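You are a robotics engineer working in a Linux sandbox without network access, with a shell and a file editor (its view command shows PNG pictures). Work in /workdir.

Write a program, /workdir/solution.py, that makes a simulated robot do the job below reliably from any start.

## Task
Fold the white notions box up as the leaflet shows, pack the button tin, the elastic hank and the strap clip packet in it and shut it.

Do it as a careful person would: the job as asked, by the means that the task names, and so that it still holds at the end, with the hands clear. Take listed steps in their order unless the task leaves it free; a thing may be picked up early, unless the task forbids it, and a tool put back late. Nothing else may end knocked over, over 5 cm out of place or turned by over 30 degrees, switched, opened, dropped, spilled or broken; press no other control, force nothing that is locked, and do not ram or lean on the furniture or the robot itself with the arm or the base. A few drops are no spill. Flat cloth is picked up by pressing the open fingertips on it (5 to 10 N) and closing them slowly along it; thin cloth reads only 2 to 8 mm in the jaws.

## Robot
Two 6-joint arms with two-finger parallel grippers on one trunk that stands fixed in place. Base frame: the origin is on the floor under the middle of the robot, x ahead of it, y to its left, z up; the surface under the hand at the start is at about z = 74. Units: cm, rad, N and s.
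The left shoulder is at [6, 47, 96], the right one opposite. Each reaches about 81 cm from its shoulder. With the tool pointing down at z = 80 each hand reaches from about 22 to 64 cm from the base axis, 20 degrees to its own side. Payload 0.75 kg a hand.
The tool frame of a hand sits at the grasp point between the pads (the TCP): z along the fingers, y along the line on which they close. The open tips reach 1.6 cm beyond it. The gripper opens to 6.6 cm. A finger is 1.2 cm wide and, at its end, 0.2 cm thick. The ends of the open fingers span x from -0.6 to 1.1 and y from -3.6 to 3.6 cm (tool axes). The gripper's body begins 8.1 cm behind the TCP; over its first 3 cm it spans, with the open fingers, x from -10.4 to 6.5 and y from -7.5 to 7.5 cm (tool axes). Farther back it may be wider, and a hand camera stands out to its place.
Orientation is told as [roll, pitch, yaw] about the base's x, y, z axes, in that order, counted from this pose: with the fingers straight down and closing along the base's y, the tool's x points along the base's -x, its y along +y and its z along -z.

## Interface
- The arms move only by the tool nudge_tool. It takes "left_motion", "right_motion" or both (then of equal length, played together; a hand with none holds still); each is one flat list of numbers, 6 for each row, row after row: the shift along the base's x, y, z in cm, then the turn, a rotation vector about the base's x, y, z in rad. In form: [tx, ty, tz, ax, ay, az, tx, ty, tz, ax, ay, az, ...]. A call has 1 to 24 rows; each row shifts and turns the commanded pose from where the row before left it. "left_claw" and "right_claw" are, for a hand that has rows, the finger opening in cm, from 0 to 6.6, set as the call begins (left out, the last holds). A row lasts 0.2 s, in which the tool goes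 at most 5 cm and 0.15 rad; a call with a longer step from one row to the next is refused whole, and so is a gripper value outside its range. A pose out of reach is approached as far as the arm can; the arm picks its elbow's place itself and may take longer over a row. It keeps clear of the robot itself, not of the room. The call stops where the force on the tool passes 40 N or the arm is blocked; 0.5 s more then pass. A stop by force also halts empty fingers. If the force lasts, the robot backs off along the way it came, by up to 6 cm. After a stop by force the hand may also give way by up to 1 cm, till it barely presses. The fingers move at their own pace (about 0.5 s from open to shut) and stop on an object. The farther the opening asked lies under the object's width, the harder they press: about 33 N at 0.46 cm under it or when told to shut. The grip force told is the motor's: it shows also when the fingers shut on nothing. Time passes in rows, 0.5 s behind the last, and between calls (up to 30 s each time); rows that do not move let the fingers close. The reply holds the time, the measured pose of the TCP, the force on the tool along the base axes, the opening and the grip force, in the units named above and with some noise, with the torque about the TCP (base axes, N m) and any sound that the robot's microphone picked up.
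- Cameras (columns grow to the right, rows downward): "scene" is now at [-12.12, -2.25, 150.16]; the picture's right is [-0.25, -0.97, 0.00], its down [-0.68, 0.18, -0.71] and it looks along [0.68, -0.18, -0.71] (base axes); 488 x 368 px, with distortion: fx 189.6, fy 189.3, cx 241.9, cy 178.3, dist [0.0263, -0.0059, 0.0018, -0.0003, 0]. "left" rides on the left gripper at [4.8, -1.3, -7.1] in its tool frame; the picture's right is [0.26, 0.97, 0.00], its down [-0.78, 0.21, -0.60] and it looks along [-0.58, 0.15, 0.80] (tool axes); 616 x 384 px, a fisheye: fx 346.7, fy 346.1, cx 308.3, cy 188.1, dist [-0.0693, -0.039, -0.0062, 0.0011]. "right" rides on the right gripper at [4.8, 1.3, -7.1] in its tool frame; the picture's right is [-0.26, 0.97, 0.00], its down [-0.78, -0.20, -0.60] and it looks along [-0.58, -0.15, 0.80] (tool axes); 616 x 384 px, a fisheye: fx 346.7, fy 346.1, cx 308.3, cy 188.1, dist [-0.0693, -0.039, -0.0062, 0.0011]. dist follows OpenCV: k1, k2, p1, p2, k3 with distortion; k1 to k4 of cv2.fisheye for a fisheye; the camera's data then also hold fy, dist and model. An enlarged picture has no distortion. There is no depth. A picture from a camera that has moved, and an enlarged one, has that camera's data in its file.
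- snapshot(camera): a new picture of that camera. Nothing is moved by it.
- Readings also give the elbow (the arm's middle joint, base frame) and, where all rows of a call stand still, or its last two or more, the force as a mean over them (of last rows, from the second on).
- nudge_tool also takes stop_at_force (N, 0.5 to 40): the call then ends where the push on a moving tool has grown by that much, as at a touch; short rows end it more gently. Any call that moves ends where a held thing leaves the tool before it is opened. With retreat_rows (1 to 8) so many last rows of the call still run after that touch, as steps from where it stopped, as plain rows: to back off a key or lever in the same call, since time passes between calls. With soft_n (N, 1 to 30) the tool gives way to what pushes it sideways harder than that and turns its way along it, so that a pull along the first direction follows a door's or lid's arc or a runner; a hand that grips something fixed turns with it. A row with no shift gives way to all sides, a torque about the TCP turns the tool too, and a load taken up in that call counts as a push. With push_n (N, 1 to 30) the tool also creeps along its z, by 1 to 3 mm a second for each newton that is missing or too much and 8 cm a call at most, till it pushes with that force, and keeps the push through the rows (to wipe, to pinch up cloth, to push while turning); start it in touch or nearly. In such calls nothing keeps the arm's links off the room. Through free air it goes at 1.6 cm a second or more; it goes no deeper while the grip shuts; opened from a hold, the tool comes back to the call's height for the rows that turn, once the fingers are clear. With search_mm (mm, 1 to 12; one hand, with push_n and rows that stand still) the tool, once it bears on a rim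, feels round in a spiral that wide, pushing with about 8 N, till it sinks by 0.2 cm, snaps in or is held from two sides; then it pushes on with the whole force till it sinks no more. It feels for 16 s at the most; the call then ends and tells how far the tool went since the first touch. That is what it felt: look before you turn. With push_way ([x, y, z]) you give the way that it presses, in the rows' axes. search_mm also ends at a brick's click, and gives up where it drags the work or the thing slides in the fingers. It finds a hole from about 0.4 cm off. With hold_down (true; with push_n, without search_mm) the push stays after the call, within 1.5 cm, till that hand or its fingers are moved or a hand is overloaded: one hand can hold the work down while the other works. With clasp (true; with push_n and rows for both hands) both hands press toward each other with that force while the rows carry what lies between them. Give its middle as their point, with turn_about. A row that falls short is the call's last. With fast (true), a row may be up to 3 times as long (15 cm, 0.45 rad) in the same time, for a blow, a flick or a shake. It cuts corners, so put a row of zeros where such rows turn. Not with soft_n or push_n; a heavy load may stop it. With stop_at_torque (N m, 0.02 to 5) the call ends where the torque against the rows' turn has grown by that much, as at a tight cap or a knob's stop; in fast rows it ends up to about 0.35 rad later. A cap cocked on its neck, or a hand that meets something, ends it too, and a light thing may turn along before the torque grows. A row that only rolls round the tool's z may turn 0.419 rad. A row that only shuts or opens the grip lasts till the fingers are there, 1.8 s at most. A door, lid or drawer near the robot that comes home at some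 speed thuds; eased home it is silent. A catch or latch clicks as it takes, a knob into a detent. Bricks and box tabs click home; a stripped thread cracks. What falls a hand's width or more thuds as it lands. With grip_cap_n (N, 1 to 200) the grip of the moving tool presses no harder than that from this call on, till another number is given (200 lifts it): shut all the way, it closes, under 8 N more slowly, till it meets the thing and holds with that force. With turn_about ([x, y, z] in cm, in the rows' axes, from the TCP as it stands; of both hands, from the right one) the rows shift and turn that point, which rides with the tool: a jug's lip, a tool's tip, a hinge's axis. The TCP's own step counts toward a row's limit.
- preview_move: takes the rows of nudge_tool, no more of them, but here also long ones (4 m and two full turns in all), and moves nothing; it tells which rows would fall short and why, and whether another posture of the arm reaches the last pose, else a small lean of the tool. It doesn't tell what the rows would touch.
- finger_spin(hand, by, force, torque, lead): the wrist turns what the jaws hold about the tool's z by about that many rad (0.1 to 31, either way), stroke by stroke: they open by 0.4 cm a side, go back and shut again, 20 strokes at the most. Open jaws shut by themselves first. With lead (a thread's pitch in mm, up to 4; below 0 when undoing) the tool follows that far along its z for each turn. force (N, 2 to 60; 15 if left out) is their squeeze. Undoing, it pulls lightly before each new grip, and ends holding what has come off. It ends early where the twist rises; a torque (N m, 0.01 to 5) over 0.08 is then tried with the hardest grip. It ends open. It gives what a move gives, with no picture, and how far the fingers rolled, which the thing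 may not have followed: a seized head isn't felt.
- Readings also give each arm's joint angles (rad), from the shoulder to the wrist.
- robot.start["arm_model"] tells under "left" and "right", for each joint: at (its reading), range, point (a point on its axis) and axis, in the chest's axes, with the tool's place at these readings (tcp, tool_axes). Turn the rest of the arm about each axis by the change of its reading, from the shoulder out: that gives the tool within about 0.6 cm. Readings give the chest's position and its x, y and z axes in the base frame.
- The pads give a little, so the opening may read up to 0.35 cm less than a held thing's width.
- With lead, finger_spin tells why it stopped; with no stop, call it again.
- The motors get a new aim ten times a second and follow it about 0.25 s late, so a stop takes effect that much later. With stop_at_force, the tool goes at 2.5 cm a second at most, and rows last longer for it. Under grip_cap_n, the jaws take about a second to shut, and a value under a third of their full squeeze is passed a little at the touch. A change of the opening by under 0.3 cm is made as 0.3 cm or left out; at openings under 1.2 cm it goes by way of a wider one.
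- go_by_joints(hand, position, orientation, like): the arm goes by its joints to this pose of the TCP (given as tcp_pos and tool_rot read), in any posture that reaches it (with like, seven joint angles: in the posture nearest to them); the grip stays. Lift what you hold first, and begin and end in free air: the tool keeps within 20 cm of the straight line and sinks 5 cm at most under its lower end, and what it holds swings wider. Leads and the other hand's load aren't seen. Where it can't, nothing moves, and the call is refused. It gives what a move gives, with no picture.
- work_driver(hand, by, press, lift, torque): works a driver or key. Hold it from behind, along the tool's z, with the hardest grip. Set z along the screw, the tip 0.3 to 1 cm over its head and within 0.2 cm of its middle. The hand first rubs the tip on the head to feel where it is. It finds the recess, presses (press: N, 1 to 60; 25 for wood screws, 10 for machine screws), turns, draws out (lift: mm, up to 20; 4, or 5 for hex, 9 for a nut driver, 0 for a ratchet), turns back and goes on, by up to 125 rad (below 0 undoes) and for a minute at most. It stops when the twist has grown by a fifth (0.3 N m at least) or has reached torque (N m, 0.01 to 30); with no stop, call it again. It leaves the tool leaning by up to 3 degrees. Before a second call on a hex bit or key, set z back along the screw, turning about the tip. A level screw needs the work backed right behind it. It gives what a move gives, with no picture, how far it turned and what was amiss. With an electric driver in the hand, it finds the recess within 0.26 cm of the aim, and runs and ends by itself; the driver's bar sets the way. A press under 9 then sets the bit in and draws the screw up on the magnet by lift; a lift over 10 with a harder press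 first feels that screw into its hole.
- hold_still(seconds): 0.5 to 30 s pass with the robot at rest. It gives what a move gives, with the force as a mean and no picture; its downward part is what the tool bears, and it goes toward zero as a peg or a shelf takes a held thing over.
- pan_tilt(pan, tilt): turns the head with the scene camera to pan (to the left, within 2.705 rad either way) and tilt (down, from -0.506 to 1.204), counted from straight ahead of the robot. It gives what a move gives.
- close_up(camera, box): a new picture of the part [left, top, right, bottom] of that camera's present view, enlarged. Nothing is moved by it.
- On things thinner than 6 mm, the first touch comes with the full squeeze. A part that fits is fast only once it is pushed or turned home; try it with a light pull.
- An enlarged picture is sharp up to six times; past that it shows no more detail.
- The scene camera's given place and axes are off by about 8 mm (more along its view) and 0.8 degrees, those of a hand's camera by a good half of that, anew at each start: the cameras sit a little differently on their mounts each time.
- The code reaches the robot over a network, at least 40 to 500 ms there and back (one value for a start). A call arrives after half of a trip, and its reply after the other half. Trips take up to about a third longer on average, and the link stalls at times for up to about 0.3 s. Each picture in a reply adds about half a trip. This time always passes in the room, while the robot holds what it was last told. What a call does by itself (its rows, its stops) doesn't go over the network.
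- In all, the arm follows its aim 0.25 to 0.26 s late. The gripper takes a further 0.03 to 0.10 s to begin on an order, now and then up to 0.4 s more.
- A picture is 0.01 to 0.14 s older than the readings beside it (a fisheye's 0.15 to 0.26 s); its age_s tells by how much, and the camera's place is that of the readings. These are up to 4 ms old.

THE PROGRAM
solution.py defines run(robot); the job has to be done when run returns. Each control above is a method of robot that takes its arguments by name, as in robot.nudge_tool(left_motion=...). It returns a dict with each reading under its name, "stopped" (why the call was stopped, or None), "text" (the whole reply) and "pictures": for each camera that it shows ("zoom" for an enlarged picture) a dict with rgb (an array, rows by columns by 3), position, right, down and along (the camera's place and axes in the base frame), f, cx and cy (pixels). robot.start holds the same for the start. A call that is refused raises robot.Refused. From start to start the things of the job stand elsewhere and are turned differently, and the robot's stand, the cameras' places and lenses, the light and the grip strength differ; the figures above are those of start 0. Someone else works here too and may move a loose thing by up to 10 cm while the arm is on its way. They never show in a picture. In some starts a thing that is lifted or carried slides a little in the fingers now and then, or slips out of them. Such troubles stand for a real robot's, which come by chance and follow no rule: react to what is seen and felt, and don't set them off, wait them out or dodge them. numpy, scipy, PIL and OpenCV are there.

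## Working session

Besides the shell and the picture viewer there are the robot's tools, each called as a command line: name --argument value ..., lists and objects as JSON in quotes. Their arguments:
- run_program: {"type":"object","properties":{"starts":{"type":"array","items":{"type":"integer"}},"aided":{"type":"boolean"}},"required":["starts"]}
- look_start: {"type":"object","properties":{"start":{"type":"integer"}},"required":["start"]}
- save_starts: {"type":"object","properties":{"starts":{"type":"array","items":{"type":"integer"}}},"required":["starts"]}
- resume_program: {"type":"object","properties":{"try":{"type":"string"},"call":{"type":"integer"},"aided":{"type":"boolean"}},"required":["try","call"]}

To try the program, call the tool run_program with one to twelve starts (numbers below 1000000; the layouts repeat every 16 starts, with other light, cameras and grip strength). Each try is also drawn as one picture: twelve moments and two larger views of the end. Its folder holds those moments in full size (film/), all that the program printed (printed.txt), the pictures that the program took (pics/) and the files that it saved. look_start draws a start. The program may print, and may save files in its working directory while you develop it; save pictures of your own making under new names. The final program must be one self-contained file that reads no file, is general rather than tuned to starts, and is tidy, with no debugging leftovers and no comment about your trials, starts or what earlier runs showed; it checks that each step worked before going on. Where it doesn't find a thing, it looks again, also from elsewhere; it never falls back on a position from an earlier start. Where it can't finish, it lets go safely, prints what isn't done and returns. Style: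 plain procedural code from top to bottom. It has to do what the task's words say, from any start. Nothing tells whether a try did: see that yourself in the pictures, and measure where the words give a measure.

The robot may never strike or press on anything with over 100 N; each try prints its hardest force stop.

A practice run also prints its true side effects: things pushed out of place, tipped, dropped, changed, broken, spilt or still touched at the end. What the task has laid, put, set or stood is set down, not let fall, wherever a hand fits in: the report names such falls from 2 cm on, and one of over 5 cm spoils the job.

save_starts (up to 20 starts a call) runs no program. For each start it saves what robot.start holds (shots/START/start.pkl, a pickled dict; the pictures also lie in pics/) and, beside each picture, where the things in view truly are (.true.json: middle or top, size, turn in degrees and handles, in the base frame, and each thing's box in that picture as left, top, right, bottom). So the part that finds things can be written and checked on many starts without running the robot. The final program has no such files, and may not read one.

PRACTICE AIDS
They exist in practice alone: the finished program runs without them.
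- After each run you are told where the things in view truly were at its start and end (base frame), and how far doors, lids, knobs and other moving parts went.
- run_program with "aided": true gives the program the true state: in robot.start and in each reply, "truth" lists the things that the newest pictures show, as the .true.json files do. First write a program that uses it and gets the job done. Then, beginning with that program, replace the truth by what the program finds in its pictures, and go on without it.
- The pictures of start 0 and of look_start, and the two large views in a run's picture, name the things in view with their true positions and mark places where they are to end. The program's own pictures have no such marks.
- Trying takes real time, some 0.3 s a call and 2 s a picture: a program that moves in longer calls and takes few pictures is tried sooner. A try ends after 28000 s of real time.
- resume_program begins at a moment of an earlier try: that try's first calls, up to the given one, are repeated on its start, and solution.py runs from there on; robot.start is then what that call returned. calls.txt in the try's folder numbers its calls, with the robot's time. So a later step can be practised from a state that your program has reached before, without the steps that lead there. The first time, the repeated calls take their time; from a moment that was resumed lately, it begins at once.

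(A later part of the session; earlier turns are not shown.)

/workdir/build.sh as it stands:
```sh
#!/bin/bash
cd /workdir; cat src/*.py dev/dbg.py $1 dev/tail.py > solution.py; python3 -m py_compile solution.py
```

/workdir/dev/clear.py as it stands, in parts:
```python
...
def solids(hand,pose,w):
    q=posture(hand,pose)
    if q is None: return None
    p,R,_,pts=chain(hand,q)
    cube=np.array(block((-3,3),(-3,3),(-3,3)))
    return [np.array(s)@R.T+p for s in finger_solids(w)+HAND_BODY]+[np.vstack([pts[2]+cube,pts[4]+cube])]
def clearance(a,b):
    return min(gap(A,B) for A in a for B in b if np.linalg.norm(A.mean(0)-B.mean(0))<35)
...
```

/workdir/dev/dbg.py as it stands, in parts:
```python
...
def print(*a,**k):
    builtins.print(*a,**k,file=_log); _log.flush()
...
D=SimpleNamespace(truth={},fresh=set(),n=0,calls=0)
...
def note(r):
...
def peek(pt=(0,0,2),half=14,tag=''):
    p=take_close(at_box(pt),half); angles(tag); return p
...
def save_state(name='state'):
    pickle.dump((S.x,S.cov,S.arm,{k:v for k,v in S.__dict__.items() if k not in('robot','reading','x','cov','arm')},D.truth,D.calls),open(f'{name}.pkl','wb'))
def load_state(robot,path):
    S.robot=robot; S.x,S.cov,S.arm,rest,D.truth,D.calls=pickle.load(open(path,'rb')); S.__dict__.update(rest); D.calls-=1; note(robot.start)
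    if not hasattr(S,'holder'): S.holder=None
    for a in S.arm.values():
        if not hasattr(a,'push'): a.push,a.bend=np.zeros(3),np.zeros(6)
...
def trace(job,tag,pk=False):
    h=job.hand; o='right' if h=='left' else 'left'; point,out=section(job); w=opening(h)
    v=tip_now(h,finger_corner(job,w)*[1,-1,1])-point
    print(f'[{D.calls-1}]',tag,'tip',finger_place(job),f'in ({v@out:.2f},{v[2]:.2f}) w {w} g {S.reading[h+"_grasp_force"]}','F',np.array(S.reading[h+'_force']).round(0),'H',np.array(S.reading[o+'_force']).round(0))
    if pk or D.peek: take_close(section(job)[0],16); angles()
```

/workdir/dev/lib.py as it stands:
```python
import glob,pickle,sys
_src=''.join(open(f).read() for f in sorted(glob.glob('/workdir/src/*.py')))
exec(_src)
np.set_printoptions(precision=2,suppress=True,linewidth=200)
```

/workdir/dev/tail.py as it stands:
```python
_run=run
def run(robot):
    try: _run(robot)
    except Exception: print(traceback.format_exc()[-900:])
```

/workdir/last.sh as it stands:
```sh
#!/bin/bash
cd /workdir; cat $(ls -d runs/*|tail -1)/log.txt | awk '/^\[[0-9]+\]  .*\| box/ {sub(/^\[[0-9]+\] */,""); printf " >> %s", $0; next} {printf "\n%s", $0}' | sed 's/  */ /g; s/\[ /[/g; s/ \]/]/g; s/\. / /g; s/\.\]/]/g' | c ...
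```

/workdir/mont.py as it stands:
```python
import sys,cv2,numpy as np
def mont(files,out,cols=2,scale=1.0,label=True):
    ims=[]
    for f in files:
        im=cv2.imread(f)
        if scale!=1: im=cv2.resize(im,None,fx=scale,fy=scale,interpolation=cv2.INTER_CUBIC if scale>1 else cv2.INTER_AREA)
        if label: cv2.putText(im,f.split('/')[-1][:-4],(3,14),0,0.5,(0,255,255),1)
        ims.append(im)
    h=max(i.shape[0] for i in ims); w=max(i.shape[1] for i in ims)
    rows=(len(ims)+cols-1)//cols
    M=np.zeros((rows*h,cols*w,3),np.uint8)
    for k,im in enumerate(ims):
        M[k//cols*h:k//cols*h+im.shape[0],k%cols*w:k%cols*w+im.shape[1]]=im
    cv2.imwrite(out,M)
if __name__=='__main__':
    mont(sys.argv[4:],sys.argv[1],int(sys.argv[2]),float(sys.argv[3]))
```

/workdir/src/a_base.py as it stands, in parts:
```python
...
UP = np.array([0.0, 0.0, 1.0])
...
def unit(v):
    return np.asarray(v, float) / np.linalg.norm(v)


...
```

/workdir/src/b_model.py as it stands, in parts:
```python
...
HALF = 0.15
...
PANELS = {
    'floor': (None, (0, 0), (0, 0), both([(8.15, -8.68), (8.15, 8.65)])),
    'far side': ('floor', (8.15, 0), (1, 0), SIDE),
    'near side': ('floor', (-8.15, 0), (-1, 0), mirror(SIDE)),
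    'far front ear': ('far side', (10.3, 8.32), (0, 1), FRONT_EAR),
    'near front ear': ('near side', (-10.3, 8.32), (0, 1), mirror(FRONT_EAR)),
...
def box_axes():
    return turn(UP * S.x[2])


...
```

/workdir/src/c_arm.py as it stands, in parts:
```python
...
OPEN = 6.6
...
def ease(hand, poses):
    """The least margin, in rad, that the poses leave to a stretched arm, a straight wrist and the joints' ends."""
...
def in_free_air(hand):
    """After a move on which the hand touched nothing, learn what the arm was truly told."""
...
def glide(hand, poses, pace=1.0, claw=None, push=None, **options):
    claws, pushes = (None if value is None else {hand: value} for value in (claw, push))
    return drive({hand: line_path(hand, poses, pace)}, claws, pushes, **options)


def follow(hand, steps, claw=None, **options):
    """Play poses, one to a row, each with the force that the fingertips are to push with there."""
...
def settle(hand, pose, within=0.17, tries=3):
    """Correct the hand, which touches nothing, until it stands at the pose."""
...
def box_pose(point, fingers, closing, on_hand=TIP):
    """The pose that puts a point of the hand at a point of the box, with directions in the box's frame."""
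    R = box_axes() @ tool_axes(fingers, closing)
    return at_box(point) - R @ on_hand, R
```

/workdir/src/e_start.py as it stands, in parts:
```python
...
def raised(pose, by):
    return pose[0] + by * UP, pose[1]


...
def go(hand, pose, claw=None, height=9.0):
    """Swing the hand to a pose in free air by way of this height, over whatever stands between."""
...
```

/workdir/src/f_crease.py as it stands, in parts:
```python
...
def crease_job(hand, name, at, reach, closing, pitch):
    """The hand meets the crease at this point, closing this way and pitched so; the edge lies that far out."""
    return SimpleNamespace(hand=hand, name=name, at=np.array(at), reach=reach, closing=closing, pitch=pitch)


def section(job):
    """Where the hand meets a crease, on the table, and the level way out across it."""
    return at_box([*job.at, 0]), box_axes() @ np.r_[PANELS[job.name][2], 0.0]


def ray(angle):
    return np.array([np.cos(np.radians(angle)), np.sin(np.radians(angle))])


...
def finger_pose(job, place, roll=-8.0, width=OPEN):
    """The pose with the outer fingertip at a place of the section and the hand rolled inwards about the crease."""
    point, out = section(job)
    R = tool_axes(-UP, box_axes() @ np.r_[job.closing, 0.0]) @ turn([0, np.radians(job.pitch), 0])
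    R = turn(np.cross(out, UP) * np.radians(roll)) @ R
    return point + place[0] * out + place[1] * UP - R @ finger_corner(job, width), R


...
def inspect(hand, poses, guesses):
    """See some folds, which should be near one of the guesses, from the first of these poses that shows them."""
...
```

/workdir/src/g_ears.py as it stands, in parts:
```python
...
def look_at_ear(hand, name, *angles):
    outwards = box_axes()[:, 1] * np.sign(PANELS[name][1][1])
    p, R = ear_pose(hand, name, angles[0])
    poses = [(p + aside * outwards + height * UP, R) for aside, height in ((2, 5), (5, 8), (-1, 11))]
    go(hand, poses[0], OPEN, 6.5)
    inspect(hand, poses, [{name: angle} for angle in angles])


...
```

View /workdir/tmp/m.png

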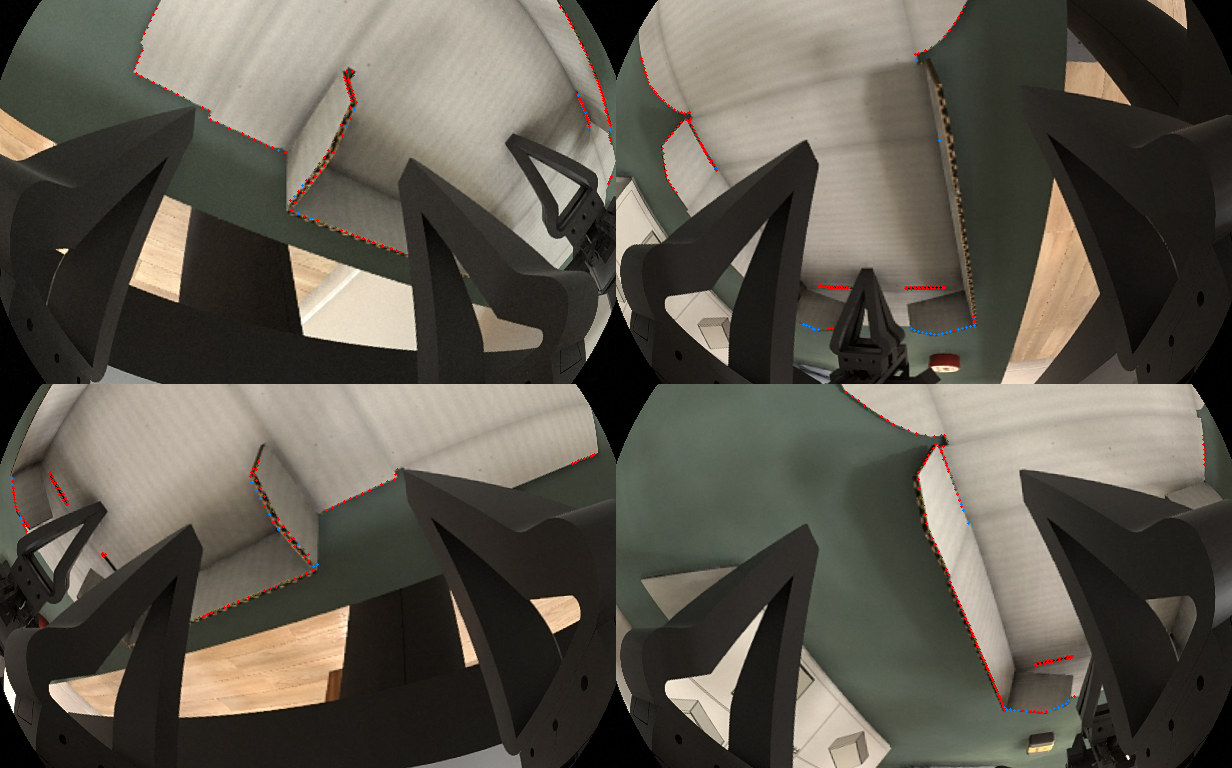

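```bash
cd /workdir; python3 - <<'E'
s=open('src/g_ears.py').read()
s=s.replace('''    outwards = box_axes()[:, 1] * np.sign(PANELS[name][1][1])
''','''    across = box_axes() @ [*np.sign(PANELS[name][1]) * [-1, 1], 0]
''').replace("aside * outwards","aside * across").replace("((2, 5), (5, 8), (-1, 11))","((2.5, 5), (4.5, 8), (-1, 11))")
open('src/g_ears.py','w').write(s)
E
cat > tmp/c1.py <<'E'
exec(open('/workdir/dev/clear.py').read())
for spot in ((0,-4),(0,-2),(0,0)):
  H=solids('right',box_pose([*spot,.45],[0,.7,-1],[0,1,0]),0)
  for cl in ((0,1),(0,-1)):
    job=crease_job('left','front wall',(0,8.65),8.95,cl,0)
    for roll in (-8,-25):
        P=[finger_pose(job,p,roll) for p in ((10,0),(6,5),(1,7.5),(-3,6.5),(-3,9))]
        W=[solids('left',p,6.6) for p in P]
        Q=[finger_pose(job,p,roll,4.0) for p in ((3,7),(1,4),(0.2,2),(-1,1))]
        print(spot,cl,roll,'ease %.2f %.2f'%(ease('left',P),ease('left',Q)),[None if w is None else round(clearance(H,w),1) for w in W],[round(clearance(H,solids('left',p,4.0)),1) for p in Q])
E
python3 tmp/c1.py | sed 's/np.float64//g'
```

```text
(0, -4) (0, 1) -8 ease 0.48 0.50 [12.4, 8.9, 5.0, 0.9, 1.5] [8.3, 5.0, 3.8, 2.7]
(0, -4) (0, 1) -25 ease 0.44 0.46 [15.9, 12.0, 6.8, 2.9, 2.7] [11.3, 9.1, 7.6, 6.2]
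(0, -4) (0, -1) -8 ease 0.44 0.50 [12.4, 8.9, 5.0, 0.9, 1.5] [8.3, 5.0, 3.8, 2.7]Traceback (most recent call last):
  File "/workdir/tmp/c1.py", line 10, in <module>
    print(spot,cl,roll,'ease %.2f %.2f'%(ease('left',P),ease('left',Q)),[None if w is None else round(clearance(H,w),1) for w in W],[round(clearance(H,solids('left',p,4.0)),1) for p in Q])
                                                                                                                                           ~~~~~~~~~^^^^^^^^^^^^^^^^^^^^^^^^
  File "<string>", line 19, in clearance
  File "<string>", line 19, in <genexpr>
TypeError: 'NoneType' object is not iterable
```

```bash
cd /workdir; cat > dev/e21.py <<'E'
def chain_step(a):
    wall=min(90,0.6*a)
    pivot=np.array([0,HALF])+4.5*ray(wall)
    face=lambda l: pivot+l*ray(a)+HALF*ray(a-90)
    under=np.interp(a,[45,80],[0,1.1])
    share=np.interp(a,[70,90],[0,1])
    e,f=face(4.45)-[0,under],face(4.45-1.3)
    chord=unit(e-[0,HALF]); ang=np.degrees(np.arctan2(chord[1],chord[0]))
    force=min(a*.6,22)/8*ray(ang+90)-np.interp(a,[20,80],[7,1])*ray(ang)
    return e+share*(f-e),force
def run(robot):
    load_state(robot,'/workdir/runs/043_start10/state.pkl')
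    h='left'; job=crease_job(h,'front wall',(0,8.65),8.95,(0,1),0); W=4.3; ROLL=-20
    out=section(job)[1]
    fp=lambda p: finger_pose(job,p,ROLL,W)
    def pl(steps): return follow(h,[(fp(p),f[0]*out+f[1]*UP) for p,f in steps])
    go(h,finger_pose(job,[8,8],ROLL),OPEN)
    inspect(h,[finger_pose(job,[8,8],ROLL)],[{'inner wall':0}])
    place,force=chain_step(0); outside=place+[.7,0]; down=np.array([0,-2.])
    glide(h,[raised(fp(outside),1)],1.5,W); in_free_air(h); settle(h,raised(fp(outside),1))
    pl([(outside+[0,.5],0*down)]+[(outside,down)]*2+[(outside+t*(place-outside),down+t*force) for t in (.3,.6,1,1)])
    trace(job,'at edge',1)
    for part in np.array_split(np.arange(3,151,3),7):
        pl([chain_step(a) for a in part]); trace(job,f'to {part[-1]} {chain_step(part[-1])[0]}',1)
    note(robot.hold_still(seconds=12)); trace(job,'held',1)
    pl([(chain_step(a)[0],np.zeros(2)) for a in np.linspace(150,70,10)])
    glide(h,[fp([9,7]),fp([9,11])],1.5,push=0); in_free_air(h)
    peek()
    inspect(h,[finger_pose(job,[8,11],ROLL)],[{'front wall':50,'wall top':15,'inner wall':10}])
    save_state(); print('saved at',D.calls-1)
E
./build.sh dev/e21.py
```

```text
(no output)
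```

resume_program --try "043_start10" --call 238 --aided true

```text
start 10: the program ran to its end; ended at 404 s after 27 calls; force stops 0; side effects: notions box is still touched; picture: runs/044_start10/film.png
truly, at the start (base frame, cm): white notions box middle [40.4, 8.5, 74.1], turned 180.0 degrees; button tin middle [33.7, 36.0, 75.0], turned -88.0 degrees; white notions box inside top [40.4, 8.3, 74.3], turned 180.0 degrees; elastic hank middle [44.0, 38.2, 74.9], turned -96.0 degrees; strap clip packet middle [42.7, -33.1, 75.0], turned -77.0 degrees; white notions box inner wall middle [40.4, 24.2, 74.1], turned to 0.0 degrees (shut 90.0, open 0.0); white notions box wall top middle [40.4, 21.8, 74.1], turned to -0.0 degrees (shut 90.0, open 0.0); white notions box front wall middle [40.4, 19.3, 74.1], turned to -0.0 degrees (shut 90.0, open 0.0); white notions box right front ear middle [30.1, 19.5, 74.1], turned to -0.0 degrees (shut 90.0, open 0.0); white notions box left front ear middle [50.7, 19.5, 74.1], turned to -0.0 degrees (shut 90.0, open 0.0); white notions box right back ear middle [30.1, -2.3, 74.1], turned to 0.0 degrees (shut 90.0, open 0.0); white notions box right side middle [30.1, 8.5, 74.1], turned to 0.0 degrees (shut 90.0, open 0.0); white notions box right lid wing middle [31.0, -12.9, 74.1], turned to 0.0 degrees (shut 90.0, open 0.0); white notions box back wall middle [40.4, -2.4, 74.1], turned to -0.0 degrees (shut 90.0, open 0.0); white notions box lid middle [40.4, -12.7, 74.1], turned to 0.0 degrees (shut 90.0, open 0.0); white notions box left side middle [50.7, 8.4, 74.1], turned to 0.0 degrees (shut 90.0, open 0.0)
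truly, at the end (base frame, cm): white notions box middle [38.0, 3.4, 74.1], turned -178.0 degrees; button tin middle [33.7, 36.0, 75.0], turned -88.0 degrees; white notions box inside top [38.0, 3.2, 74.3], turned -178.0 degrees; elastic hank middle [44.0, 38.2, 74.9], turned -96.0 degrees; strap clip packet middle [42.7, -33.1, 75.0], turned -77.0 degrees; white notions box back wall middle [38.3, -7.5, 74.1], turned to 0.2 degrees (shut 90.0, open 0.0); white notions box left back ear middle [44.6, -4.8, 76.8], turned to 87.8 degrees (shut 90.0, open 0.0); white notions box right back ear middle [32.0, -5.3, 76.8], turned to 87.3 degrees (shut 90.0, open 0.0); white notions box left side middle [46.6, 3.7, 76.2], turned to 75.5 degrees (shut 90.0, open 0.0); white notions box right side middle [29.3, 3.1, 76.3], turned to 77.6 degrees (shut 90.0, open 0.0); white notions box left front ear middle [43.7, 12.1, 76.9], turned to 85.2 degrees (shut 90.0, open 0.0); white notions box inner wall middle [37.4, 19.1, 74.3], turned to 1.0 degrees (shut 90.0, open 0.0); white notions box wall top middle [37.5, 16.7, 74.2], turned to 0.9 degrees (shut 90.0, open 0.0); white notions box right front ear middle [31.7, 11.7, 76.8], turned to 85.0 degrees (shut 90.0, open 0.0); white notions box front wall middle [37.6, 14.2, 74.2], turned to 0.2 degrees (shut 90.0, open 0.0); white notions box lid middle [38.7, -17.7, 74.2], turned to -0.2 degrees (shut 90.0, open 0.0)
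truly, parts that move: white notions box inner wall turns from 90 (shut) to 0 (open) degrees: 0 at the start, 0 to 1.1 on the way, 1 at the end; white notions box wall top turns from 90 (shut) to 0 (open) degrees: -0 at the start, -0 to 0.9 on the way, 0.9 at the end; white notions box front wall turns from 90 (shut) to 0 (open) degrees: -0 at the start, -0 to 0.3 on the way, 0.2 at the end; white notions box right front ear turns from 90 (shut) to 0 (open) degrees: -0 at the start, -0.8 to 143.1 on the way, 85 at the end; white notions box left front ear turns from 90 (shut) to 0 (open) degrees: -0 at the start, -1.3 to 143.3 on the way, 85.2 at the end; white notions box right back ear turns from 90 (shut) to 0 (open) degrees: 0 at the start, -0.7 to 146.6 on the way, 87.3 at the end; white notions box right side turns from 90 (shut) to 0 (open) degrees: 0 at the start, 0 to 83.4 on the way, 77.6 at the end; white notions box right lid wing turns from 90 (shut) to 0 (open) degrees: 0 at the start, 0 to 0.1 on the way, 0.1 at the end
```

```bash
cd /workdir; ./last.sh 260 | sed -E 's/ ?[FN]BE=[0-9?]+//g'
```

```text
[241] fit left share 0.99 n 175 sur 0.6 place [38.15 3.75] 1.5 FS=75 NS=77 FFE=86 NFE=87 >> true FS=76 NS=78 FFE=85 NFE=85 | box [38.0, 3.5] 2 
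[243] at edge tip [8.9 0.03] in (4.78,1.54) w 4.39 g 3.1 F [-9 11 5] H [4 5 21] >> FS=76 NS=78 FFE=85 NFE=85 | box [38.0, 3.4] 2 
[245] to 24 [8.48 2.94] tip [7.42 3.29] in (3.41,4.81) w 4.28 g 0.1 F [-0 0 -6] H [4 5 20] >> FS=76 NS=78 FFE=85 NFE=85 | box [38.0, 3.4] 2 
[247] to 45 [7.26 5.23] tip [6.44 5.46] in (2.44,6.98) w 4.28 g 0.2 F [-1 1 -7] H [3 5 20] >> FS=76 NS=78 FFE=85 NFE=85 | box [38.0, 3.4] 2 
[249] to 66 [5.41 6.36] tip [4.88 6.58] in (0.87,8.08) w 4.28 g 0.1 F [-7 4 1] H [4 4 21] >> FS=76 NS=78 FFE=85 NFE=85 | box [38.0, 3.4] 2 
[251] to 87 [3.08 6.87] tip [2.6 7.09] in (-1.40,8.60) w 4.28 g 0.2 F [-7 5 1] H [4 5 19] >> FS=76 NS=78 FFE=85 NFE=85 | box [38.0, 3.4] 2 
[253] to 108 [1.09 7.26] tip [0.71 7.3] in (-3.30,8.80) w 4.28 g 0.0 F [-8 7 1] H [4 4 20] >> FS=76 NS=78 FFE=85 NFE=85 | box [38.0, 3.4] 2 
[255] to 129 [-0.88 7.08] tip [-1.06 7.06] in (-5.08,8.53) w 4.28 g 0.1 F [-8 6 2] H [3 4 20] >> FS=76 NS=78 FFE=85 NFE=85 | box [38.0, 3.4] 2 
[257] to 150 [-2.65 6.35] tip [-2.75 6.25] in (-6.77,7.70) w 4.28 g 0.0 F [-7 6 1] H [3 4 21] >> FS=76 NS=78 FFE=85 NFE=85 | box [38.0, 3.4] 2 
[259] held tip [-2.88 6.26] in (-6.90,7.73) w 4.28 g 0.1 F [-2 3 1] H [3 3 20] >> FS=76 NS=78 FFE=85 NFE=85 | box [38.0, 3.4] 2 >> FS=76 NS=78 FFE=85 NFE=85 | box [38.0, 3.4] 2 
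[265] fit left share 0.99 n 179 sur 1.4 place [38.11 3.6] 1.4 FS=75 NS=77 FFE=87 NFE=87 WT=2 >> true FS=76 NS=78 FFE=85 NFE=85 | box [38.0, 3.4] 2 
saved at 265
```

```bash
cd /workdir; cat >> dev/dbg.py <<'E'
D.only=None
_tstr=tstr
def tstr(): return ' '.join(w for w in _tstr().split() if D.only is None or w.split('=')[0] in D.only)
E
cat > dev/e22.py <<'E'
def run(robot):
    load_state(robot,'/workdir/runs/043_start10/state.pkl')
    D.only=('FW','WT','IW')
    h='left'; job=crease_job(h,'front wall',(0,8.65),8.95,(0,1),0); W=OPEN
    out=section(job)[1]
    go(h,finger_pose(job,[8,8],-8),OPEN)
    for ROLL,P,DN in ((-3,7,5),(-3,12,5),(-8,10,5),(-8,10,1)):
        fp=lambda p: finger_pose(job,p,ROLL,W)
        def pl(steps): return follow(h,[(fp(p),f[0]*out+f[1]*UP) for p,f in steps])
        inspect(h,[finger_pose(job,[8,8],-8)],[{'inner wall':0}])
        place=np.array([8.95,0]); force=np.array([-P,0]); outside=place+[.5,0]; down=np.array([0,-DN])
        glide(h,[raised(fp(outside),1)],1.5,W); in_free_air(h); settle(h,raised(fp(outside),1))
        pl([(outside+[0,.5],0*down)]+[(outside,down)]*2+[(outside+t*(place-outside),down+t*force) for t in (.3,.6,1,1)])
        trace(job,f'{ROLL,P,DN} at edge',1)
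        for zs in ([0,0,.1,.2,.3,.4,.5],[.7,.9,1.1,1.3],[1.6,1.9,2.2,2.5]):
            pl([(np.array([8.95-z*z/14,z]),force+[0,z*(1-P/9)]) for z in zs]); trace(job,f'to {zs[-1]}',1)
        glide(h,[fp([10,3]),fp([10,7])],1.5,push=0); in_free_air(h)
        peek()
E
./build.sh dev/e22.py
```

```text
(no output)
```

resume_program --try "043_start10" --call 238 --aided true

```text
start 10: the program ran to its end; ended at 415 s after 56 calls; force stops 0; side effects: notions box is still touched; picture: runs/045_start10/film.png
truly, at the start (base frame, cm): white notions box middle [40.4, 8.5, 74.1], turned 180.0 degrees; button tin middle [33.7, 36.0, 75.0], turned -88.0 degrees; white notions box inside top [40.4, 8.3, 74.3], turned 180.0 degrees; elastic hank middle [44.0, 38.2, 74.9], turned -96.0 degrees; strap clip packet middle [42.7, -33.1, 75.0], turned -77.0 degrees; white notions box inner wall middle [40.4, 24.2, 74.1], turned to 0.0 degrees (shut 90.0, open 0.0); white notions box wall top middle [40.4, 21.8, 74.1], turned to -0.0 degrees (shut 90.0, open 0.0); white notions box front wall middle [40.4, 19.3, 74.1], turned to -0.0 degrees (shut 90.0, open 0.0); white notions box right front ear middle [30.1, 19.5, 74.1], turned to -0.0 degrees (shut 90.0, open 0.0); white notions box left front ear middle [50.7, 19.5, 74.1], turned to -0.0 degrees (shut 90.0, open 0.0); white notions box right back ear middle [30.1, -2.3, 74.1], turned to 0.0 degrees (shut 90.0, open 0.0); white notions box right side middle [30.1, 8.5, 74.1], turned to 0.0 degrees (shut 90.0, open 0.0); white notions box right lid wing middle [31.0, -12.9, 74.1], turned to 0.0 degrees (shut 90.0, open 0.0); white notions box back wall middle [40.4, -2.4, 74.1], turned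 to -0.0 degrees (shut 90.0, open 0.0); white notions box lid middle [40.4, -12.7, 74.1], turned to 0.0 degrees (shut 90.0, open 0.0); white notions box left side middle [50.7, 8.4, 74.1], turned to 0.0 degrees (shut 90.0, open 0.0)
truly, at the end (base frame, cm): white notions box middle [38.1, 3.1, 74.1], turned -179.0 degrees; button tin middle [33.7, 36.0, 75.0], turned -88.0 degrees; white notions box inside top [38.1, 2.9, 74.3], turned -179.0 degrees; elastic hank middle [44.0, 38.2, 74.9], turned -96.0 degrees; strap clip packet middle [42.7, -33.1, 75.0], turned -77.0 degrees; white notions box back wall middle [38.4, -7.8, 74.2], turned to 0.3 degrees (shut 90.0, open 0.0); white notions box left back ear middle [44.6, -5.2, 76.8], turned to 87.7 degrees (shut 90.0, open 0.0); white notions box right back ear middle [32.1, -5.5, 76.8], turned to 87.3 degrees (shut 90.0, open 0.0); white notions box inner wall middle [37.7, 18.8, 74.2], turned to 0.1 degrees (shut 90.0, open 0.0); white notions box wall top middle [37.7, 16.4, 74.2], turned to -0.1 degrees (shut 90.0, open 0.0); white notions box left side middle [46.8, 3.3, 76.2], turned to 75.5 degrees (shut 90.0, open 0.0); white notions box front wall middle [37.8, 13.9, 74.2], turned to 0.2 degrees (shut 90.0, open 0.0); white notions box right side middle [29.5, 2.8, 76.3], turned to 77.6 degrees (shut 90.0, open 0.0); white notions box left front ear middle [43.9, 11.8, 76.9], turned to 85.2 degrees (shut 90.0, open 0.0); white notions box right front ear middle [31.9, 11.5, 76.8], turned to 84.9 degrees (shut 90.0, open 0.0); white notions box lid middle [38.6, -18.1, 74.2], turned to -0.3 degrees (shut 90.0, open 0.0)
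truly, parts that move: white notions box inner wall turns from 90 (shut) to 0 (open) degrees: 0 at the start, -0.1 to 11.5 on the way, 0.1 at the end; white notions box wall top turns from 90 (shut) to 0 (open) degrees: -0 at the start, -0.1 to 12.3 on the way, -0.1 at the end; white notions box front wall turns from 90 (shut) to 0 (open) degrees: -0 at the start, -0 to 9.4 on the way, 0.2 at the end; white notions box right front ear turns from 90 (shut) to 0 (open) degrees: -0 at the start, -0 to 85 on the way, 84.9 at the end; white notions box left front ear turns from 90 (shut) to 0 (open) degrees: -0 at the start, -0 to 85.3 on the way, 85.2 at the end; white notions box right back ear turns from 90 (shut) to 0 (open) degrees: 0 at the start, 0 to 87.3 on the way, 87.3 at the end; white notions box right side turns from 90 (shut) to 0 (open) degrees: 0 at the start, 0 to 77.6 on the way, 77.6 at the end; white notions box right lid wing turns from 90 (shut) to 0 (open) degrees: 0 at the start, 0 to 0 on the way, 0 at the end
```

```bash
cd /workdir; ./last.sh 260 | grep -v ' fit '
```

```text
[245] (-3, 7, 5) at edge tip [8.88 -0.1] in (2.29,0.26) w 6.6 g 0.9 F [-9 13 7] H [4 4 21] >> | box [38.0, 3.4] 2 
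[247] to 0.5 tip [8.85 0.38] in (2.26,0.73) w 6.6 g 0.8 F [-1 6 -7] H [4 3 22] >> FW=3 | box [38.0, 3.4] 2 
[249] to 1.3 tip [8.75 1.18] in (2.16,1.54) w 6.6 g 0.1 F [-1 6 -7] H [4 3 20] >> FW=5 WT=3 IW=3 | box [38.0, 3.4] 2 
[251] to 2.5 tip [8.43 2.48] in (1.83,2.82) w 6.6 g 0.9 F [-2 8 -7] H [3 2 21] >> FW=9 WT=8 IW=7 | box [38.0, 3.4] 2 >> | box [38.0, 3.4] 2 
[259] (-3, 12, 5) at edge tip [9.07 -0.12] in (2.48,0.21) w 6.6 g 0.6 F [-10 19 7] H [3 1 22] >> | box [38.0, 3.3] 2 
[261] to 0.5 tip [8.97 0.25] in (2.38,0.60) w 6.6 g 1.4 F [2 10 -7] H [2 -0 24] >> FW=3 | box [38.0, 3.2] 2 
[263] to 1.3 tip [8.86 1.12] in (2.27,1.50) w 6.6 g 0.7 F [-3 12 -6] H [2 0 24] >> FW=4 WT=4 IW=4 | box [38.0, 3.2] 2 
[265] to 2.5 tip [8.38 2.6] in (1.79,2.97) w 6.6 g 0.7 F [-2 12 -5] H [1 -0 23] >> FW=6 WT=12 IW=12 | box [38.0, 3.2] 2 >> | box [38.0, 3.2] 2 
[272] (-8, 10, 5) at edge tip [9.13 -0.17] in (2.59,0.75) w 6.6 g 0.7 F [-10 17 9] H [2 -0 23] >> | box [38.0, 3.2] 2 
[274] to 0.5 tip [9.09 0.24] in (2.55,1.15) w 6.6 g 0.9 F [-2 10 -8] H [2 -2 24] >> FW=3 | box [38.0, 3.2] 2 
[276] to 1.3 tip [9.02 0.97] in (2.49,1.89) w 6.6 g 0.6 F [-1 11 -7] H [0 -1 24] >> FW=4 WT=4 IW=3 | box [38.0, 3.1] 2 
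[278] to 2.5 tip [8.63 2.35] in (2.09,3.27) w 6.6 g 0.9 F [-2 10 -5] H [1 -2 24] >> FW=7 WT=11 IW=10 | box [38.1, 3.1] 2 >> | box [38.1, 3.1] 2 
[285] (-8, 10, 1) at edge tip [8.92 -0.03] in (2.39,0.94) w 6.6 g 1.0 F [-11 18 7] H [1 -2 24] >> | box [38.1, 3.1] 2 
[287] to 0.5 tip [8.91 0.23] in (2.38,1.15) w 6.6 g 0.6 F [0 8 -7] H [0 -3 25] >> FW=2 | box [38.1, 3.1] 2 
[289] to 1.3 tip [8.82 1.11] in (2.28,2.03) w 6.6 g 1.0 F [-3 10 -6] H [0 -3 25] >> FW=4 WT=4 IW=3 | box [38.1, 3.1] 2 
[291] to 2.5 tip [8.51 2.29] in (1.98,3.25) w 6.6 g 1.0 F [-3 11 -5] H [1 -2 25] >> FW=6 WT=10 IW=9 | box [38.1, 3.1] 1 >> | box [38.1, 3.1] 1 
```

```bash
cd /workdir; python3 - <<'E'
s=open('dev/e21.py').read()
s=s.replace("W=4.3; ROLL=-20","W=OPEN; ROLL=-8; D.only=('FW','WT','IW','FS','NS','FFE','NFE')")
s=s.replace("fp=lambda p: finger_pose(job,p,ROLL,W)","fp=lambda p: finger_pose(job,p,np.interp(p[0],[0,8],[-24,-5]),W)")
s=s.replace("down=np.array([0,-2.])","down=np.array([0,-4.])").replace("np.arange(3,151,3),7","np.r_[0,1,2,4,np.arange(6,151,3)],7")
open('dev/e21.py','w').write(s)
E
./build.sh dev/e21.py
```

```text
(no output)
```

resume_program --try "043_start10" --call 238 --aided true

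```text
start 10: the program ran to its end; ended at 406 s after 29 calls; force stops 0; side effects: notions box is still touched; picture: runs/046_start10/film.png
truly, at the start (base frame, cm): white notions box middle [40.4, 8.5, 74.1], turned 180.0 degrees; button tin middle [33.7, 36.0, 75.0], turned -88.0 degrees; white notions box inside top [40.4, 8.3, 74.3], turned 180.0 degrees; elastic hank middle [44.0, 38.2, 74.9], turned -96.0 degrees; strap clip packet middle [42.7, -33.1, 75.0], turned -77.0 degrees; white notions box inner wall middle [40.4, 24.2, 74.1], turned to 0.0 degrees (shut 90.0, open 0.0); white notions box wall top middle [40.4, 21.8, 74.1], turned to -0.0 degrees (shut 90.0, open 0.0); white notions box front wall middle [40.4, 19.3, 74.1], turned to -0.0 degrees (shut 90.0, open 0.0); white notions box right front ear middle [30.1, 19.5, 74.1], turned to -0.0 degrees (shut 90.0, open 0.0); white notions box left front ear middle [50.7, 19.5, 74.1], turned to -0.0 degrees (shut 90.0, open 0.0); white notions box right back ear middle [30.1, -2.3, 74.1], turned to 0.0 degrees (shut 90.0, open 0.0); white notions box right side middle [30.1, 8.5, 74.1], turned to 0.0 degrees (shut 90.0, open 0.0); white notions box right lid wing middle [31.0, -12.9, 74.1], turned to 0.0 degrees (shut 90.0, open 0.0); white notions box back wall middle [40.4, -2.4, 74.1], turned to -0.0 degrees (shut 90.0, open 0.0); white notions box lid middle [40.4, -12.7, 74.1], turned to 0.0 degrees (shut 90.0, open 0.0); white notions box left side middle [50.7, 8.4, 74.1], turned to 0.0 degrees (shut 90.0, open 0.0)
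truly, at the end (base frame, cm): white notions box middle [37.9, 3.3, 74.1], turned -178.0 degrees; button tin middle [33.7, 36.0, 75.0], turned -88.0 degrees; white notions box inside top [38.0, 3.2, 74.3], turned -178.0 degrees; elastic hank middle [44.0, 38.2, 74.9], turned -96.0 degrees; strap clip packet middle [42.7, -33.1, 75.0], turned -77.0 degrees; white notions box back wall middle [38.3, -7.5, 74.1], turned to 0.3 degrees (shut 90.0, open 0.0); white notions box left back ear middle [44.6, -4.9, 76.8], turned to 87.7 degrees (shut 90.0, open 0.0); white notions box right back ear middle [32.0, -5.3, 76.8], turned to 87.3 degrees (shut 90.0, open 0.0); white notions box left side middle [46.6, 3.6, 76.2], turned to 75.5 degrees (shut 90.0, open 0.0); white notions box right side middle [29.3, 3.0, 76.3], turned to 77.6 degrees (shut 90.0, open 0.0); white notions box left front ear middle [43.7, 12.1, 76.9], turned to 85.2 degrees (shut 90.0, open 0.0); white notions box wall top middle [37.5, 16.6, 74.2], turned to -0.7 degrees (shut 90.0, open 0.0); white notions box right front ear middle [31.7, 11.7, 76.8], turned to 85.0 degrees (shut 90.0, open 0.0); white notions box inner wall middle [37.4, 19.1, 74.2], turned to -0.5 degrees (shut 90.0, open 0.0); white notions box front wall middle [37.6, 14.2, 74.2], turned to 0.9 degrees (shut 90.0, open 0.0); white notions box lid middle [38.7, -17.8, 74.2], turned to -0.3 degrees (shut 90.0, open 0.0)
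truly, parts that move: white notions box inner wall turns from 90 (shut) to 0 (open) degrees: 0 at the start, -0.5 to 4.4 on the way, -0.5 at the end; white notions box wall top turns from 90 (shut) to 0 (open) degrees: -0 at the start, -0.7 to 5.1 on the way, -0.7 at the end; white notions box front wall turns from 90 (shut) to 0 (open) degrees: -0 at the start, -0 to 7.1 on the way, 0.9 at the end; white notions box right front ear turns from 90 (shut) to 0 (open) degrees: -0 at the start, -0 to 85 on the way, 85 at the end; white notions box left front ear turns from 90 (shut) to 0 (open) degrees: -0 at the start, -0 to 85.3 on the way, 85.2 at the end; white notions box right back ear turns from 90 (shut) to 0 (open) degrees: 0 at the start, 0 to 87.3 on the way, 87.3 at the end; white notions box right side turns from 90 (shut) to 0 (open) degrees: 0 at the start, 0 to 77.6 on the way, 77.6 at the end; white notions box right lid wing turns from 90 (shut) to 0 (open) degrees: 0 at the start, 0 to 0 on the way, 0 at the end
```

```bash
cd /workdir; ./last.sh 260; d=$(ls -d runs/*|tail -1); python3 mont.py tmp/m.png 3 0.7 $(ls $d/pics/*zoom.png | tail -2) $(ls $d/ov*left.jpg | tail -1)
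```

```text
[242] fit left share 0.98 n 136 sur 0.5 place [38.09 3.75] 1.5 FS=75 NS=77 FFE=86 NFE=87 FBE=89 NBE=90 >> true FS=76 NS=78 FFE=85 NFE=85 | box [38.0, 3.5] 2 
[245] at edge tip [8.87 -0.08] in (2.29,0.49) w 6.6 g 0.9 F [-8 11 6] H [4 4 20] >> FS=76 NS=78 FFE=85 NFE=85 | box [38.0, 3.4] 2 
[247] to 15 [8.78 1.86] tip [8.64 1.72] in (2.07,2.31) w 6.6 g 1.0 F [-2 5 -7] H [4 2 22] >> FS=76 NS=78 FFE=85 NFE=85 FW=7 WT=5 IW=4 | box [38.0, 3.4] 2 
[249] to 39 [7.68 4.62] tip [6.49 4.79] in (-0.04,5.56) w 6.57 g 0.2 F [2 -3 -6] H [4 5 20] >> FS=76 NS=78 FFE=85 NFE=85 | box [38.0, 3.4] 2 
[251] to 63 [5.71 6.24] tip [4.83 6.28] in (-1.61,7.57) w 6.57 g 0.0 F [0 -1 -6] H [4 4 20] >> FS=76 NS=78 FFE=85 NFE=85 | box [38.0, 3.4] 2 
[253] to 87 [3.08 6.87] tip [2.43 7.16] in (-3.83,9.14) w 6.57 g 0.1 F [3 -2 -5] H [3 3 20] >> FS=76 NS=78 FFE=85 NFE=85 | box [38.0, 3.4] 2 
[255] to 108 [1.09 7.26] tip [0.66 7.41] in (-5.43,9.85) w 6.57 g 0.1 F [-7 7 3] H [3 4 22] >> FS=76 NS=78 FFE=85 NFE=85 | box [38.0, 3.4] 2 
[257] to 129 [-0.88 7.08] tip [-1.11 6.96] in (-7.10,9.66) w 6.57 g 0.0 F [-6 7 1] H [4 3 21] >> FS=76 NS=78 FFE=85 NFE=85 | box [38.0, 3.4] 2 
[259] to 150 [-2.65 6.35] tip [-2.7 6.04] in (-8.71,8.70) w 6.57 g 0.1 F [-7 7 2] H [4 3 21] >> FS=76 NS=78 FFE=85 NFE=85 | box [38.0, 3.4] 2 
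[261] held tip [-2.86 6.07] in (-8.85,8.76) w 6.57 g 0.0 F [-4 2 2] H [2 3 22] >> FS=76 NS=78 FFE=85 NFE=85 | box [38.0, 3.3] 2 >> FS=76 NS=78 FFE=85 NFE=85 | box [38.0, 3.3] 2 
[267] fit left share 0.99 n 157 sur 1.6 place [37.99 3.62] 1.6 FS=76 NS=77 FFE=86 NFE=87 FBE=89 NBE=90 >> true FS=76 NS=78 FFE=85 NFE=85 | box [37.9, 3.3] 2 
saved at 267
```

View /workdir/tmp/m.png

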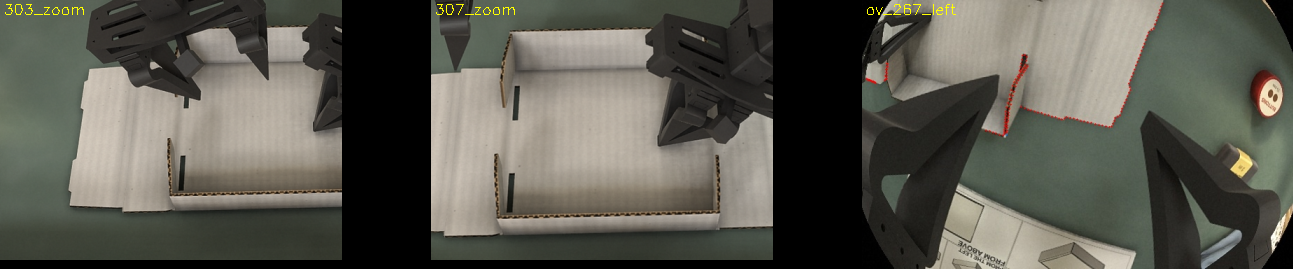

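```bash
cd /workdir; cat > dev/e21.py <<'E'
def chain_step(a):
    wall=np.interp(a,[0,30,60,80,115,155],[0,6,12,20,50,90])
    pivot=np.array([0,HALF])+4.3*ray(wall)+0.68*ray((wall+a)/2)
    face=lambda l: pivot+l*ray(a)+HALF*ray(a-90)
    under=np.interp(a,[55,80],[0,1.1])
    share=np.interp(a,[70,90],[0,1])
    e,f=face(3.97)-[0,under],face(3.97-1.1)
    force=np.array([np.interp(a,[0,30,60,90,155],[-11,-10,-7,-4,-1.5]),np.interp(a,[0,30,60,90,155],[0,0,-1,-1,-3])])
    return e+share*(f-e),force,np.interp(a,[0,30,55,80,115],[-3,15,15,-5,-22])
def run(robot):
    load_state(robot,'/workdir/runs/043_start10/state.pkl')
    h='left'; job=crease_job(h,'front wall',(0,8.65),8.95,(0,1),0); W=4.5; D.only=('FW','WT','IW','FS','NS')
    out=section(job)[1]
    def pl(steps): return follow(h,[(finger_pose(job,p,r,W),f[0]*out+f[1]*UP) for p,f,r in steps])
    go(h,finger_pose(job,[8,8]),OPEN)
    inspect(h,[finger_pose(job,[8,8])],[{'inner wall':0}])
    place,force,r=chain_step(0); outside=place+[.6,0]; down=np.array([0,-5.])
    P=raised(finger_pose(job,outside,r,W),1)
    glide(h,[P],1.5,W); in_free_air(h); settle(h,P)
    pl([(outside+[0,.5],0*down,r)]+[(outside,down,r)]*2+[(outside+t*(place-outside),down+t*force,r) for t in (.3,.6,1,1)])
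    trace(job,'at edge',1)
    for part in np.array_split(np.r_[0,0,1,2,4,np.arange(6,156,3)],9):
        pl([chain_step(a) for a in part]); trace(job,f'to {part[-1]} {chain_step(part[-1])[0]}',1)
    note(robot.hold_still(seconds=12)); trace(job,'held',1)
    pl([(chain_step(a)[0],np.zeros(2),-22) for a in np.linspace(150,115,8)])
    glide(h,[finger_pose(job,p,-22,W) for p in ([8,5.5],[8,11])],1.5,push=0); in_free_air(h)
    peek()
    inspect(h,[finger_pose(job,[8,11],-22)],[{'front wall':50,'wall top':15,'inner wall':15}])
    save_state(); print('saved at',D.calls-1)
E
./build.sh dev/e21.py
```

```text
(no output)
```

resume_program --try "043_start10" --call 238 --aided true

```text
start 10: the program ran to its end; ended at 409 s after 34 calls; force stops 0; side effects: notions box is still touched; picture: runs/047_start10/film.png
truly, at the start (base frame, cm): white notions box middle [40.4, 8.5, 74.1], turned 180.0 degrees; button tin middle [33.7, 36.0, 75.0], turned -88.0 degrees; white notions box inside top [40.4, 8.3, 74.3], turned 180.0 degrees; elastic hank middle [44.0, 38.2, 74.9], turned -96.0 degrees; strap clip packet middle [42.7, -33.1, 75.0], turned -77.0 degrees; white notions box inner wall middle [40.4, 24.2, 74.1], turned to 0.0 degrees (shut 90.0, open 0.0); white notions box wall top middle [40.4, 21.8, 74.1], turned to -0.0 degrees (shut 90.0, open 0.0); white notions box front wall middle [40.4, 19.3, 74.1], turned to -0.0 degrees (shut 90.0, open 0.0); white notions box right front ear middle [30.1, 19.5, 74.1], turned to -0.0 degrees (shut 90.0, open 0.0); white notions box left front ear middle [50.7, 19.5, 74.1], turned to -0.0 degrees (shut 90.0, open 0.0); white notions box right back ear middle [30.1, -2.3, 74.1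], turned to 0.0 degrees (shut 90.0, open 0.0); white notions box right side middle [30.1, 8.5, 74.1], turned to 0.0 degrees (shut 90.0, open 0.0); white notions box right lid wing middle [31.0, -12.9, 74.1], turned to 0.0 degrees (shut 90.0, open 0.0); white notions box back wall middle [40.4, -2.4, 74.1], turned to -0.0 degrees (shut 90.0, open 0.0); white notions box lid middle [40.4, -12.7, 74.1], turned to 0.0 degrees (shut 90.0, open 0.0); white notions box left side middle [50.7, 8.4, 74.1], turned to 0.0 degrees (shut 90.0, open 0.0)
truly, at the end (base frame, cm): white notions box middle [38.0, 3.3, 74.1], turned -178.0 degrees; button tin middle [33.7, 36.0, 75.0], turned -88.0 degrees; white notions box inside top [38.0, 3.1, 74.3], turned -178.0 degrees; elastic hank middle [44.0, 38.2, 74.9], turned -96.0 degrees; strap clip packet middle [42.7, -33.1, 75.0], turned -77.0 degrees; white notions box back wall middle [38.3, -7.5, 74.1], turned to 0.2 degrees (shut 90.0, open 0.0); white notions box left back ear middle [44.6, -4.9, 76.8], turned to 87.7 degrees (shut 90.0, open 0.0); white notions box right back ear middle [32.0, -5.4, 76.8], turned to 87.3 degrees (shut 90.0, open 0.0); white notions box left side middle [46.7, 3.6, 76.2], turned to 75.5 degrees (shut 90.0, open 0.0); white notions box right side middle [29.4, 3.0, 76.3], turned to 77.6 degrees (shut 90.0, open 0.0); white notions box inner wall middle [37.4, 19.0, 74.5], turned to -1.5 degrees (shut 90.0, open 0.0); white notions box wall top middle [37.5, 16.6, 74.2], turned to 6.3 degrees (shut 90.0, open 0.0); white notions box left front ear middle [43.8, 12.0, 76.9], turned to 85.2 degrees (shut 90.0, open 0.0); white notions box right front ear middle [31.7, 11.6, 76.8], turned to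 85.0 degrees (shut 90.0, open 0.0); white notions box front wall middle [37.6, 14.1, 74.2], turned to 0.5 degrees (shut 90.0, open 0.0); white notions box lid middle [38.7, -17.8, 74.2], turned to -0.2 degrees (shut 90.0, open 0.0)
truly, parts that move: white notions box inner wall turns from 90 (shut) to 0 (open) degrees: 0 at the start, -1.5 to 12.4 on the way, -1.5 at the end; white notions box wall top turns from 90 (shut) to 0 (open) degrees: -0 at the start, -0 to 13.6 on the way, 6.3 at the end; white notions box front wall turns from 90 (shut) to 0 (open) degrees: -0 at the start, -0 to 12.5 on the way, 0.5 at the end; white notions box right front ear turns from 90 (shut) to 0 (open) degrees: -0 at the start, -0 to 85 on the way, 85 at the end; white notions box left front ear turns from 90 (shut) to 0 (open) degrees: -0 at the start, -0 to 85.3 on the way, 85.2 at the end; white notions box right back ear turns from 90 (shut) to 0 (open) degrees: 0 at the start, 0 to 87.3 on the way, 87.3 at the end; white notions box right side turns from 90 (shut) to 0 (open) degrees: 0 at the start, 0 to 77.6 on the way, 77.6 at the end; white notions box right lid wing turns from 90 (shut) to 0 (open) degrees: 0 at the start, 0 to 0 on the way, 0 at the end
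```

```bash
cd /workdir; ./last.sh 260; d=$(ls -d runs/*|tail -1); python3 mont.py tmp/m.png 3 0.7 $(ls $d/pics/*zoom.png | tail -2) $(ls $d/ov*left.jpg | tail -1)
```

```text
[242] fit left share 0.99 n 138 sur 0.5 place [38.09 3.74] 1.4 FS=75 NS=77 FFE=86 NFE=87 FBE=89 NBE=90 >> true FS=76 NS=78 | box [38.0, 3.5] 2 
[246] at edge tip [8.87 -0.08] in (4.22,0.20) w 4.66 g 4.9 F [-7 14 9] H [4 3 22] >> FS=76 NS=78 | box [38.0, 3.4] 2 
[248] to 9 [8.92 0.82] tip [8.77 0.83] in (4.13,0.71) w 4.64 g 3.8 F [-9 16 3] H [4 4 21] >> FS=76 NS=78 FW=4 WT=2 IW=2 | box [38.0, 3.4] 2 
[250] to 27 [8.54 2.41] tip [8.34 2.5] in (3.81,1.50) w 4.64 g 4.3 F [-9 16 4] H [3 2 22] >> FS=76 NS=78 FW=8 WT=9 IW=8 | box [38.0, 3.3] 2 
[252] to 45 [7.77 3.83] tip [7.77 3.75] in (3.29,2.62) w 4.62 g 4.0 F [0 9 -5] H [3 2 21] >> FS=76 NS=78 FW=12 WT=14 IW=12 | box [38.0, 3.3] 2 
[254] to 63 [6.66 4.67] tip [5.27 4.68] in (0.82,4.12) w 4.48 g 0.2 F [9 -9 -3] H [3 2 21] >> FS=76 NS=78 WT=6 | box [38.0, 3.3] 2 
[256] to 81 [5.12 5.01] tip [4.14 5.17] in (-0.32,5.64) w 4.48 g 0.0 F [9 -7 -4] H [3 3 22] >> FS=76 NS=78 WT=6 | box [38.0, 3.3] 2 
[258] to 99 [3.42 6.18] tip [2.7 6.18] in (-1.64,7.31) w 4.48 g 0.1 F [9 -7 -4] H [3 2 21] >> FS=76 NS=78 WT=6 | box [38.0, 3.3] 2 
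[260] to 117 [1.54 6.84] tip [1.12 6.78] in (-3.04,8.44) w 4.48 g 0.1 F [-4 3 1] H [2 3 22] >> FS=76 NS=78 WT=6 | box [38.0, 3.3] 2 
[262] to 135 [-0.6 6.99] tip [-0.78 6.79] in (-4.94,8.47) w 4.48 g 0.1 F [-7 6 1] H [3 2 21] >> FS=76 NS=78 WT=6 | box [38.0, 3.3] 2 
[264] to 153 [-2.68 6.47] tip [-2.59 6.13] in (-6.75,7.79) w 4.48 g 0.1 F [-7 7 2] H [3 2 21] >> FS=76 NS=78 WT=6 | box [38.0, 3.3] 2 
[266] held tip [-2.75 6.18] in (-6.91,7.83) w 4.48 g 0.1 F [-3 3 1] H [3 2 21] >> FS=76 NS=78 WT=6 | box [38.0, 3.3] 2 >> FS=76 NS=78 WT=6 | box [38.0, 3.3] 2 
[272] fit left share 0.99 n 180 sur 1.5 place [38.09 3.62] 1.4 FS=75 NS=77 FFE=87 NFE=87 FBE=89 NBE=90 WT=5 >> true FS=76 NS=78 WT=6 | box [38.0, 3.3] 2 
saved at 272
```

```bash
cd /workdir; cat > dev/e22.py <<'E'
def curl(a,P):
    pivot=np.array([0,HALF])+4.3*ray(0)+0.68*ray(a/2)
    return pivot+3.97*ray(a)+HALF*ray(a-90), min(a/6,5.5)*ray(a+90)-P*ray(a), min(-3+a*.5,15)
def run(robot):
    load_state(robot,'/workdir/runs/043_start10/state.pkl')
    h='left'; job=crease_job(h,'front wall',(0,8.65),8.95,(0,1),0); W=4.5; D.only=('FW','WT','IW')
    out=section(job)[1]
    def pl(steps): return follow(h,[(finger_pose(job,p,r,W),f[0]*out+f[1]*UP) for p,f,r in steps])
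    go(h,finger_pose(job,[8,8]),OPEN)
    inspect(h,[finger_pose(job,[8,8])],[{'inner wall':0}])
    place,force,r=curl(0,12); outside=place+[.6,0]; down=np.array([0,-5.])
    P=raised(finger_pose(job,outside,r,W),1)
    glide(h,[P],1.5,W); in_free_air(h); settle(h,P)
    pl([(outside+[0,.5],0*down,r)]+[(outside,down,r)]*2+[(outside+t*(place-outside),down+t*force,r) for t in (.3,.6,1,1)])
    trace(job,'at edge',1)
    for part in np.array_split(np.r_[0,1,2,np.arange(4,77,4)],5):
        pl([curl(a,12) for a in part]); trace(job,f'to {part[-1]} {curl(part[-1],0)[0]}',1)
    note(robot.hold_still(seconds=4)); trace(job,'held',1)
    glide(h,[finger_pose(job,p,0,W) for p in ([9,5],[9,9])],1.5,push=0); in_free_air(h)
    peek()
    inspect(h,[finger_pose(job,[8,9],-8)],[{'wall top':10,'inner wall':10}])
    save_state(); print('saved at',D.calls-1)
E
./build.sh dev/e22.py
```

```text
(no output)
```

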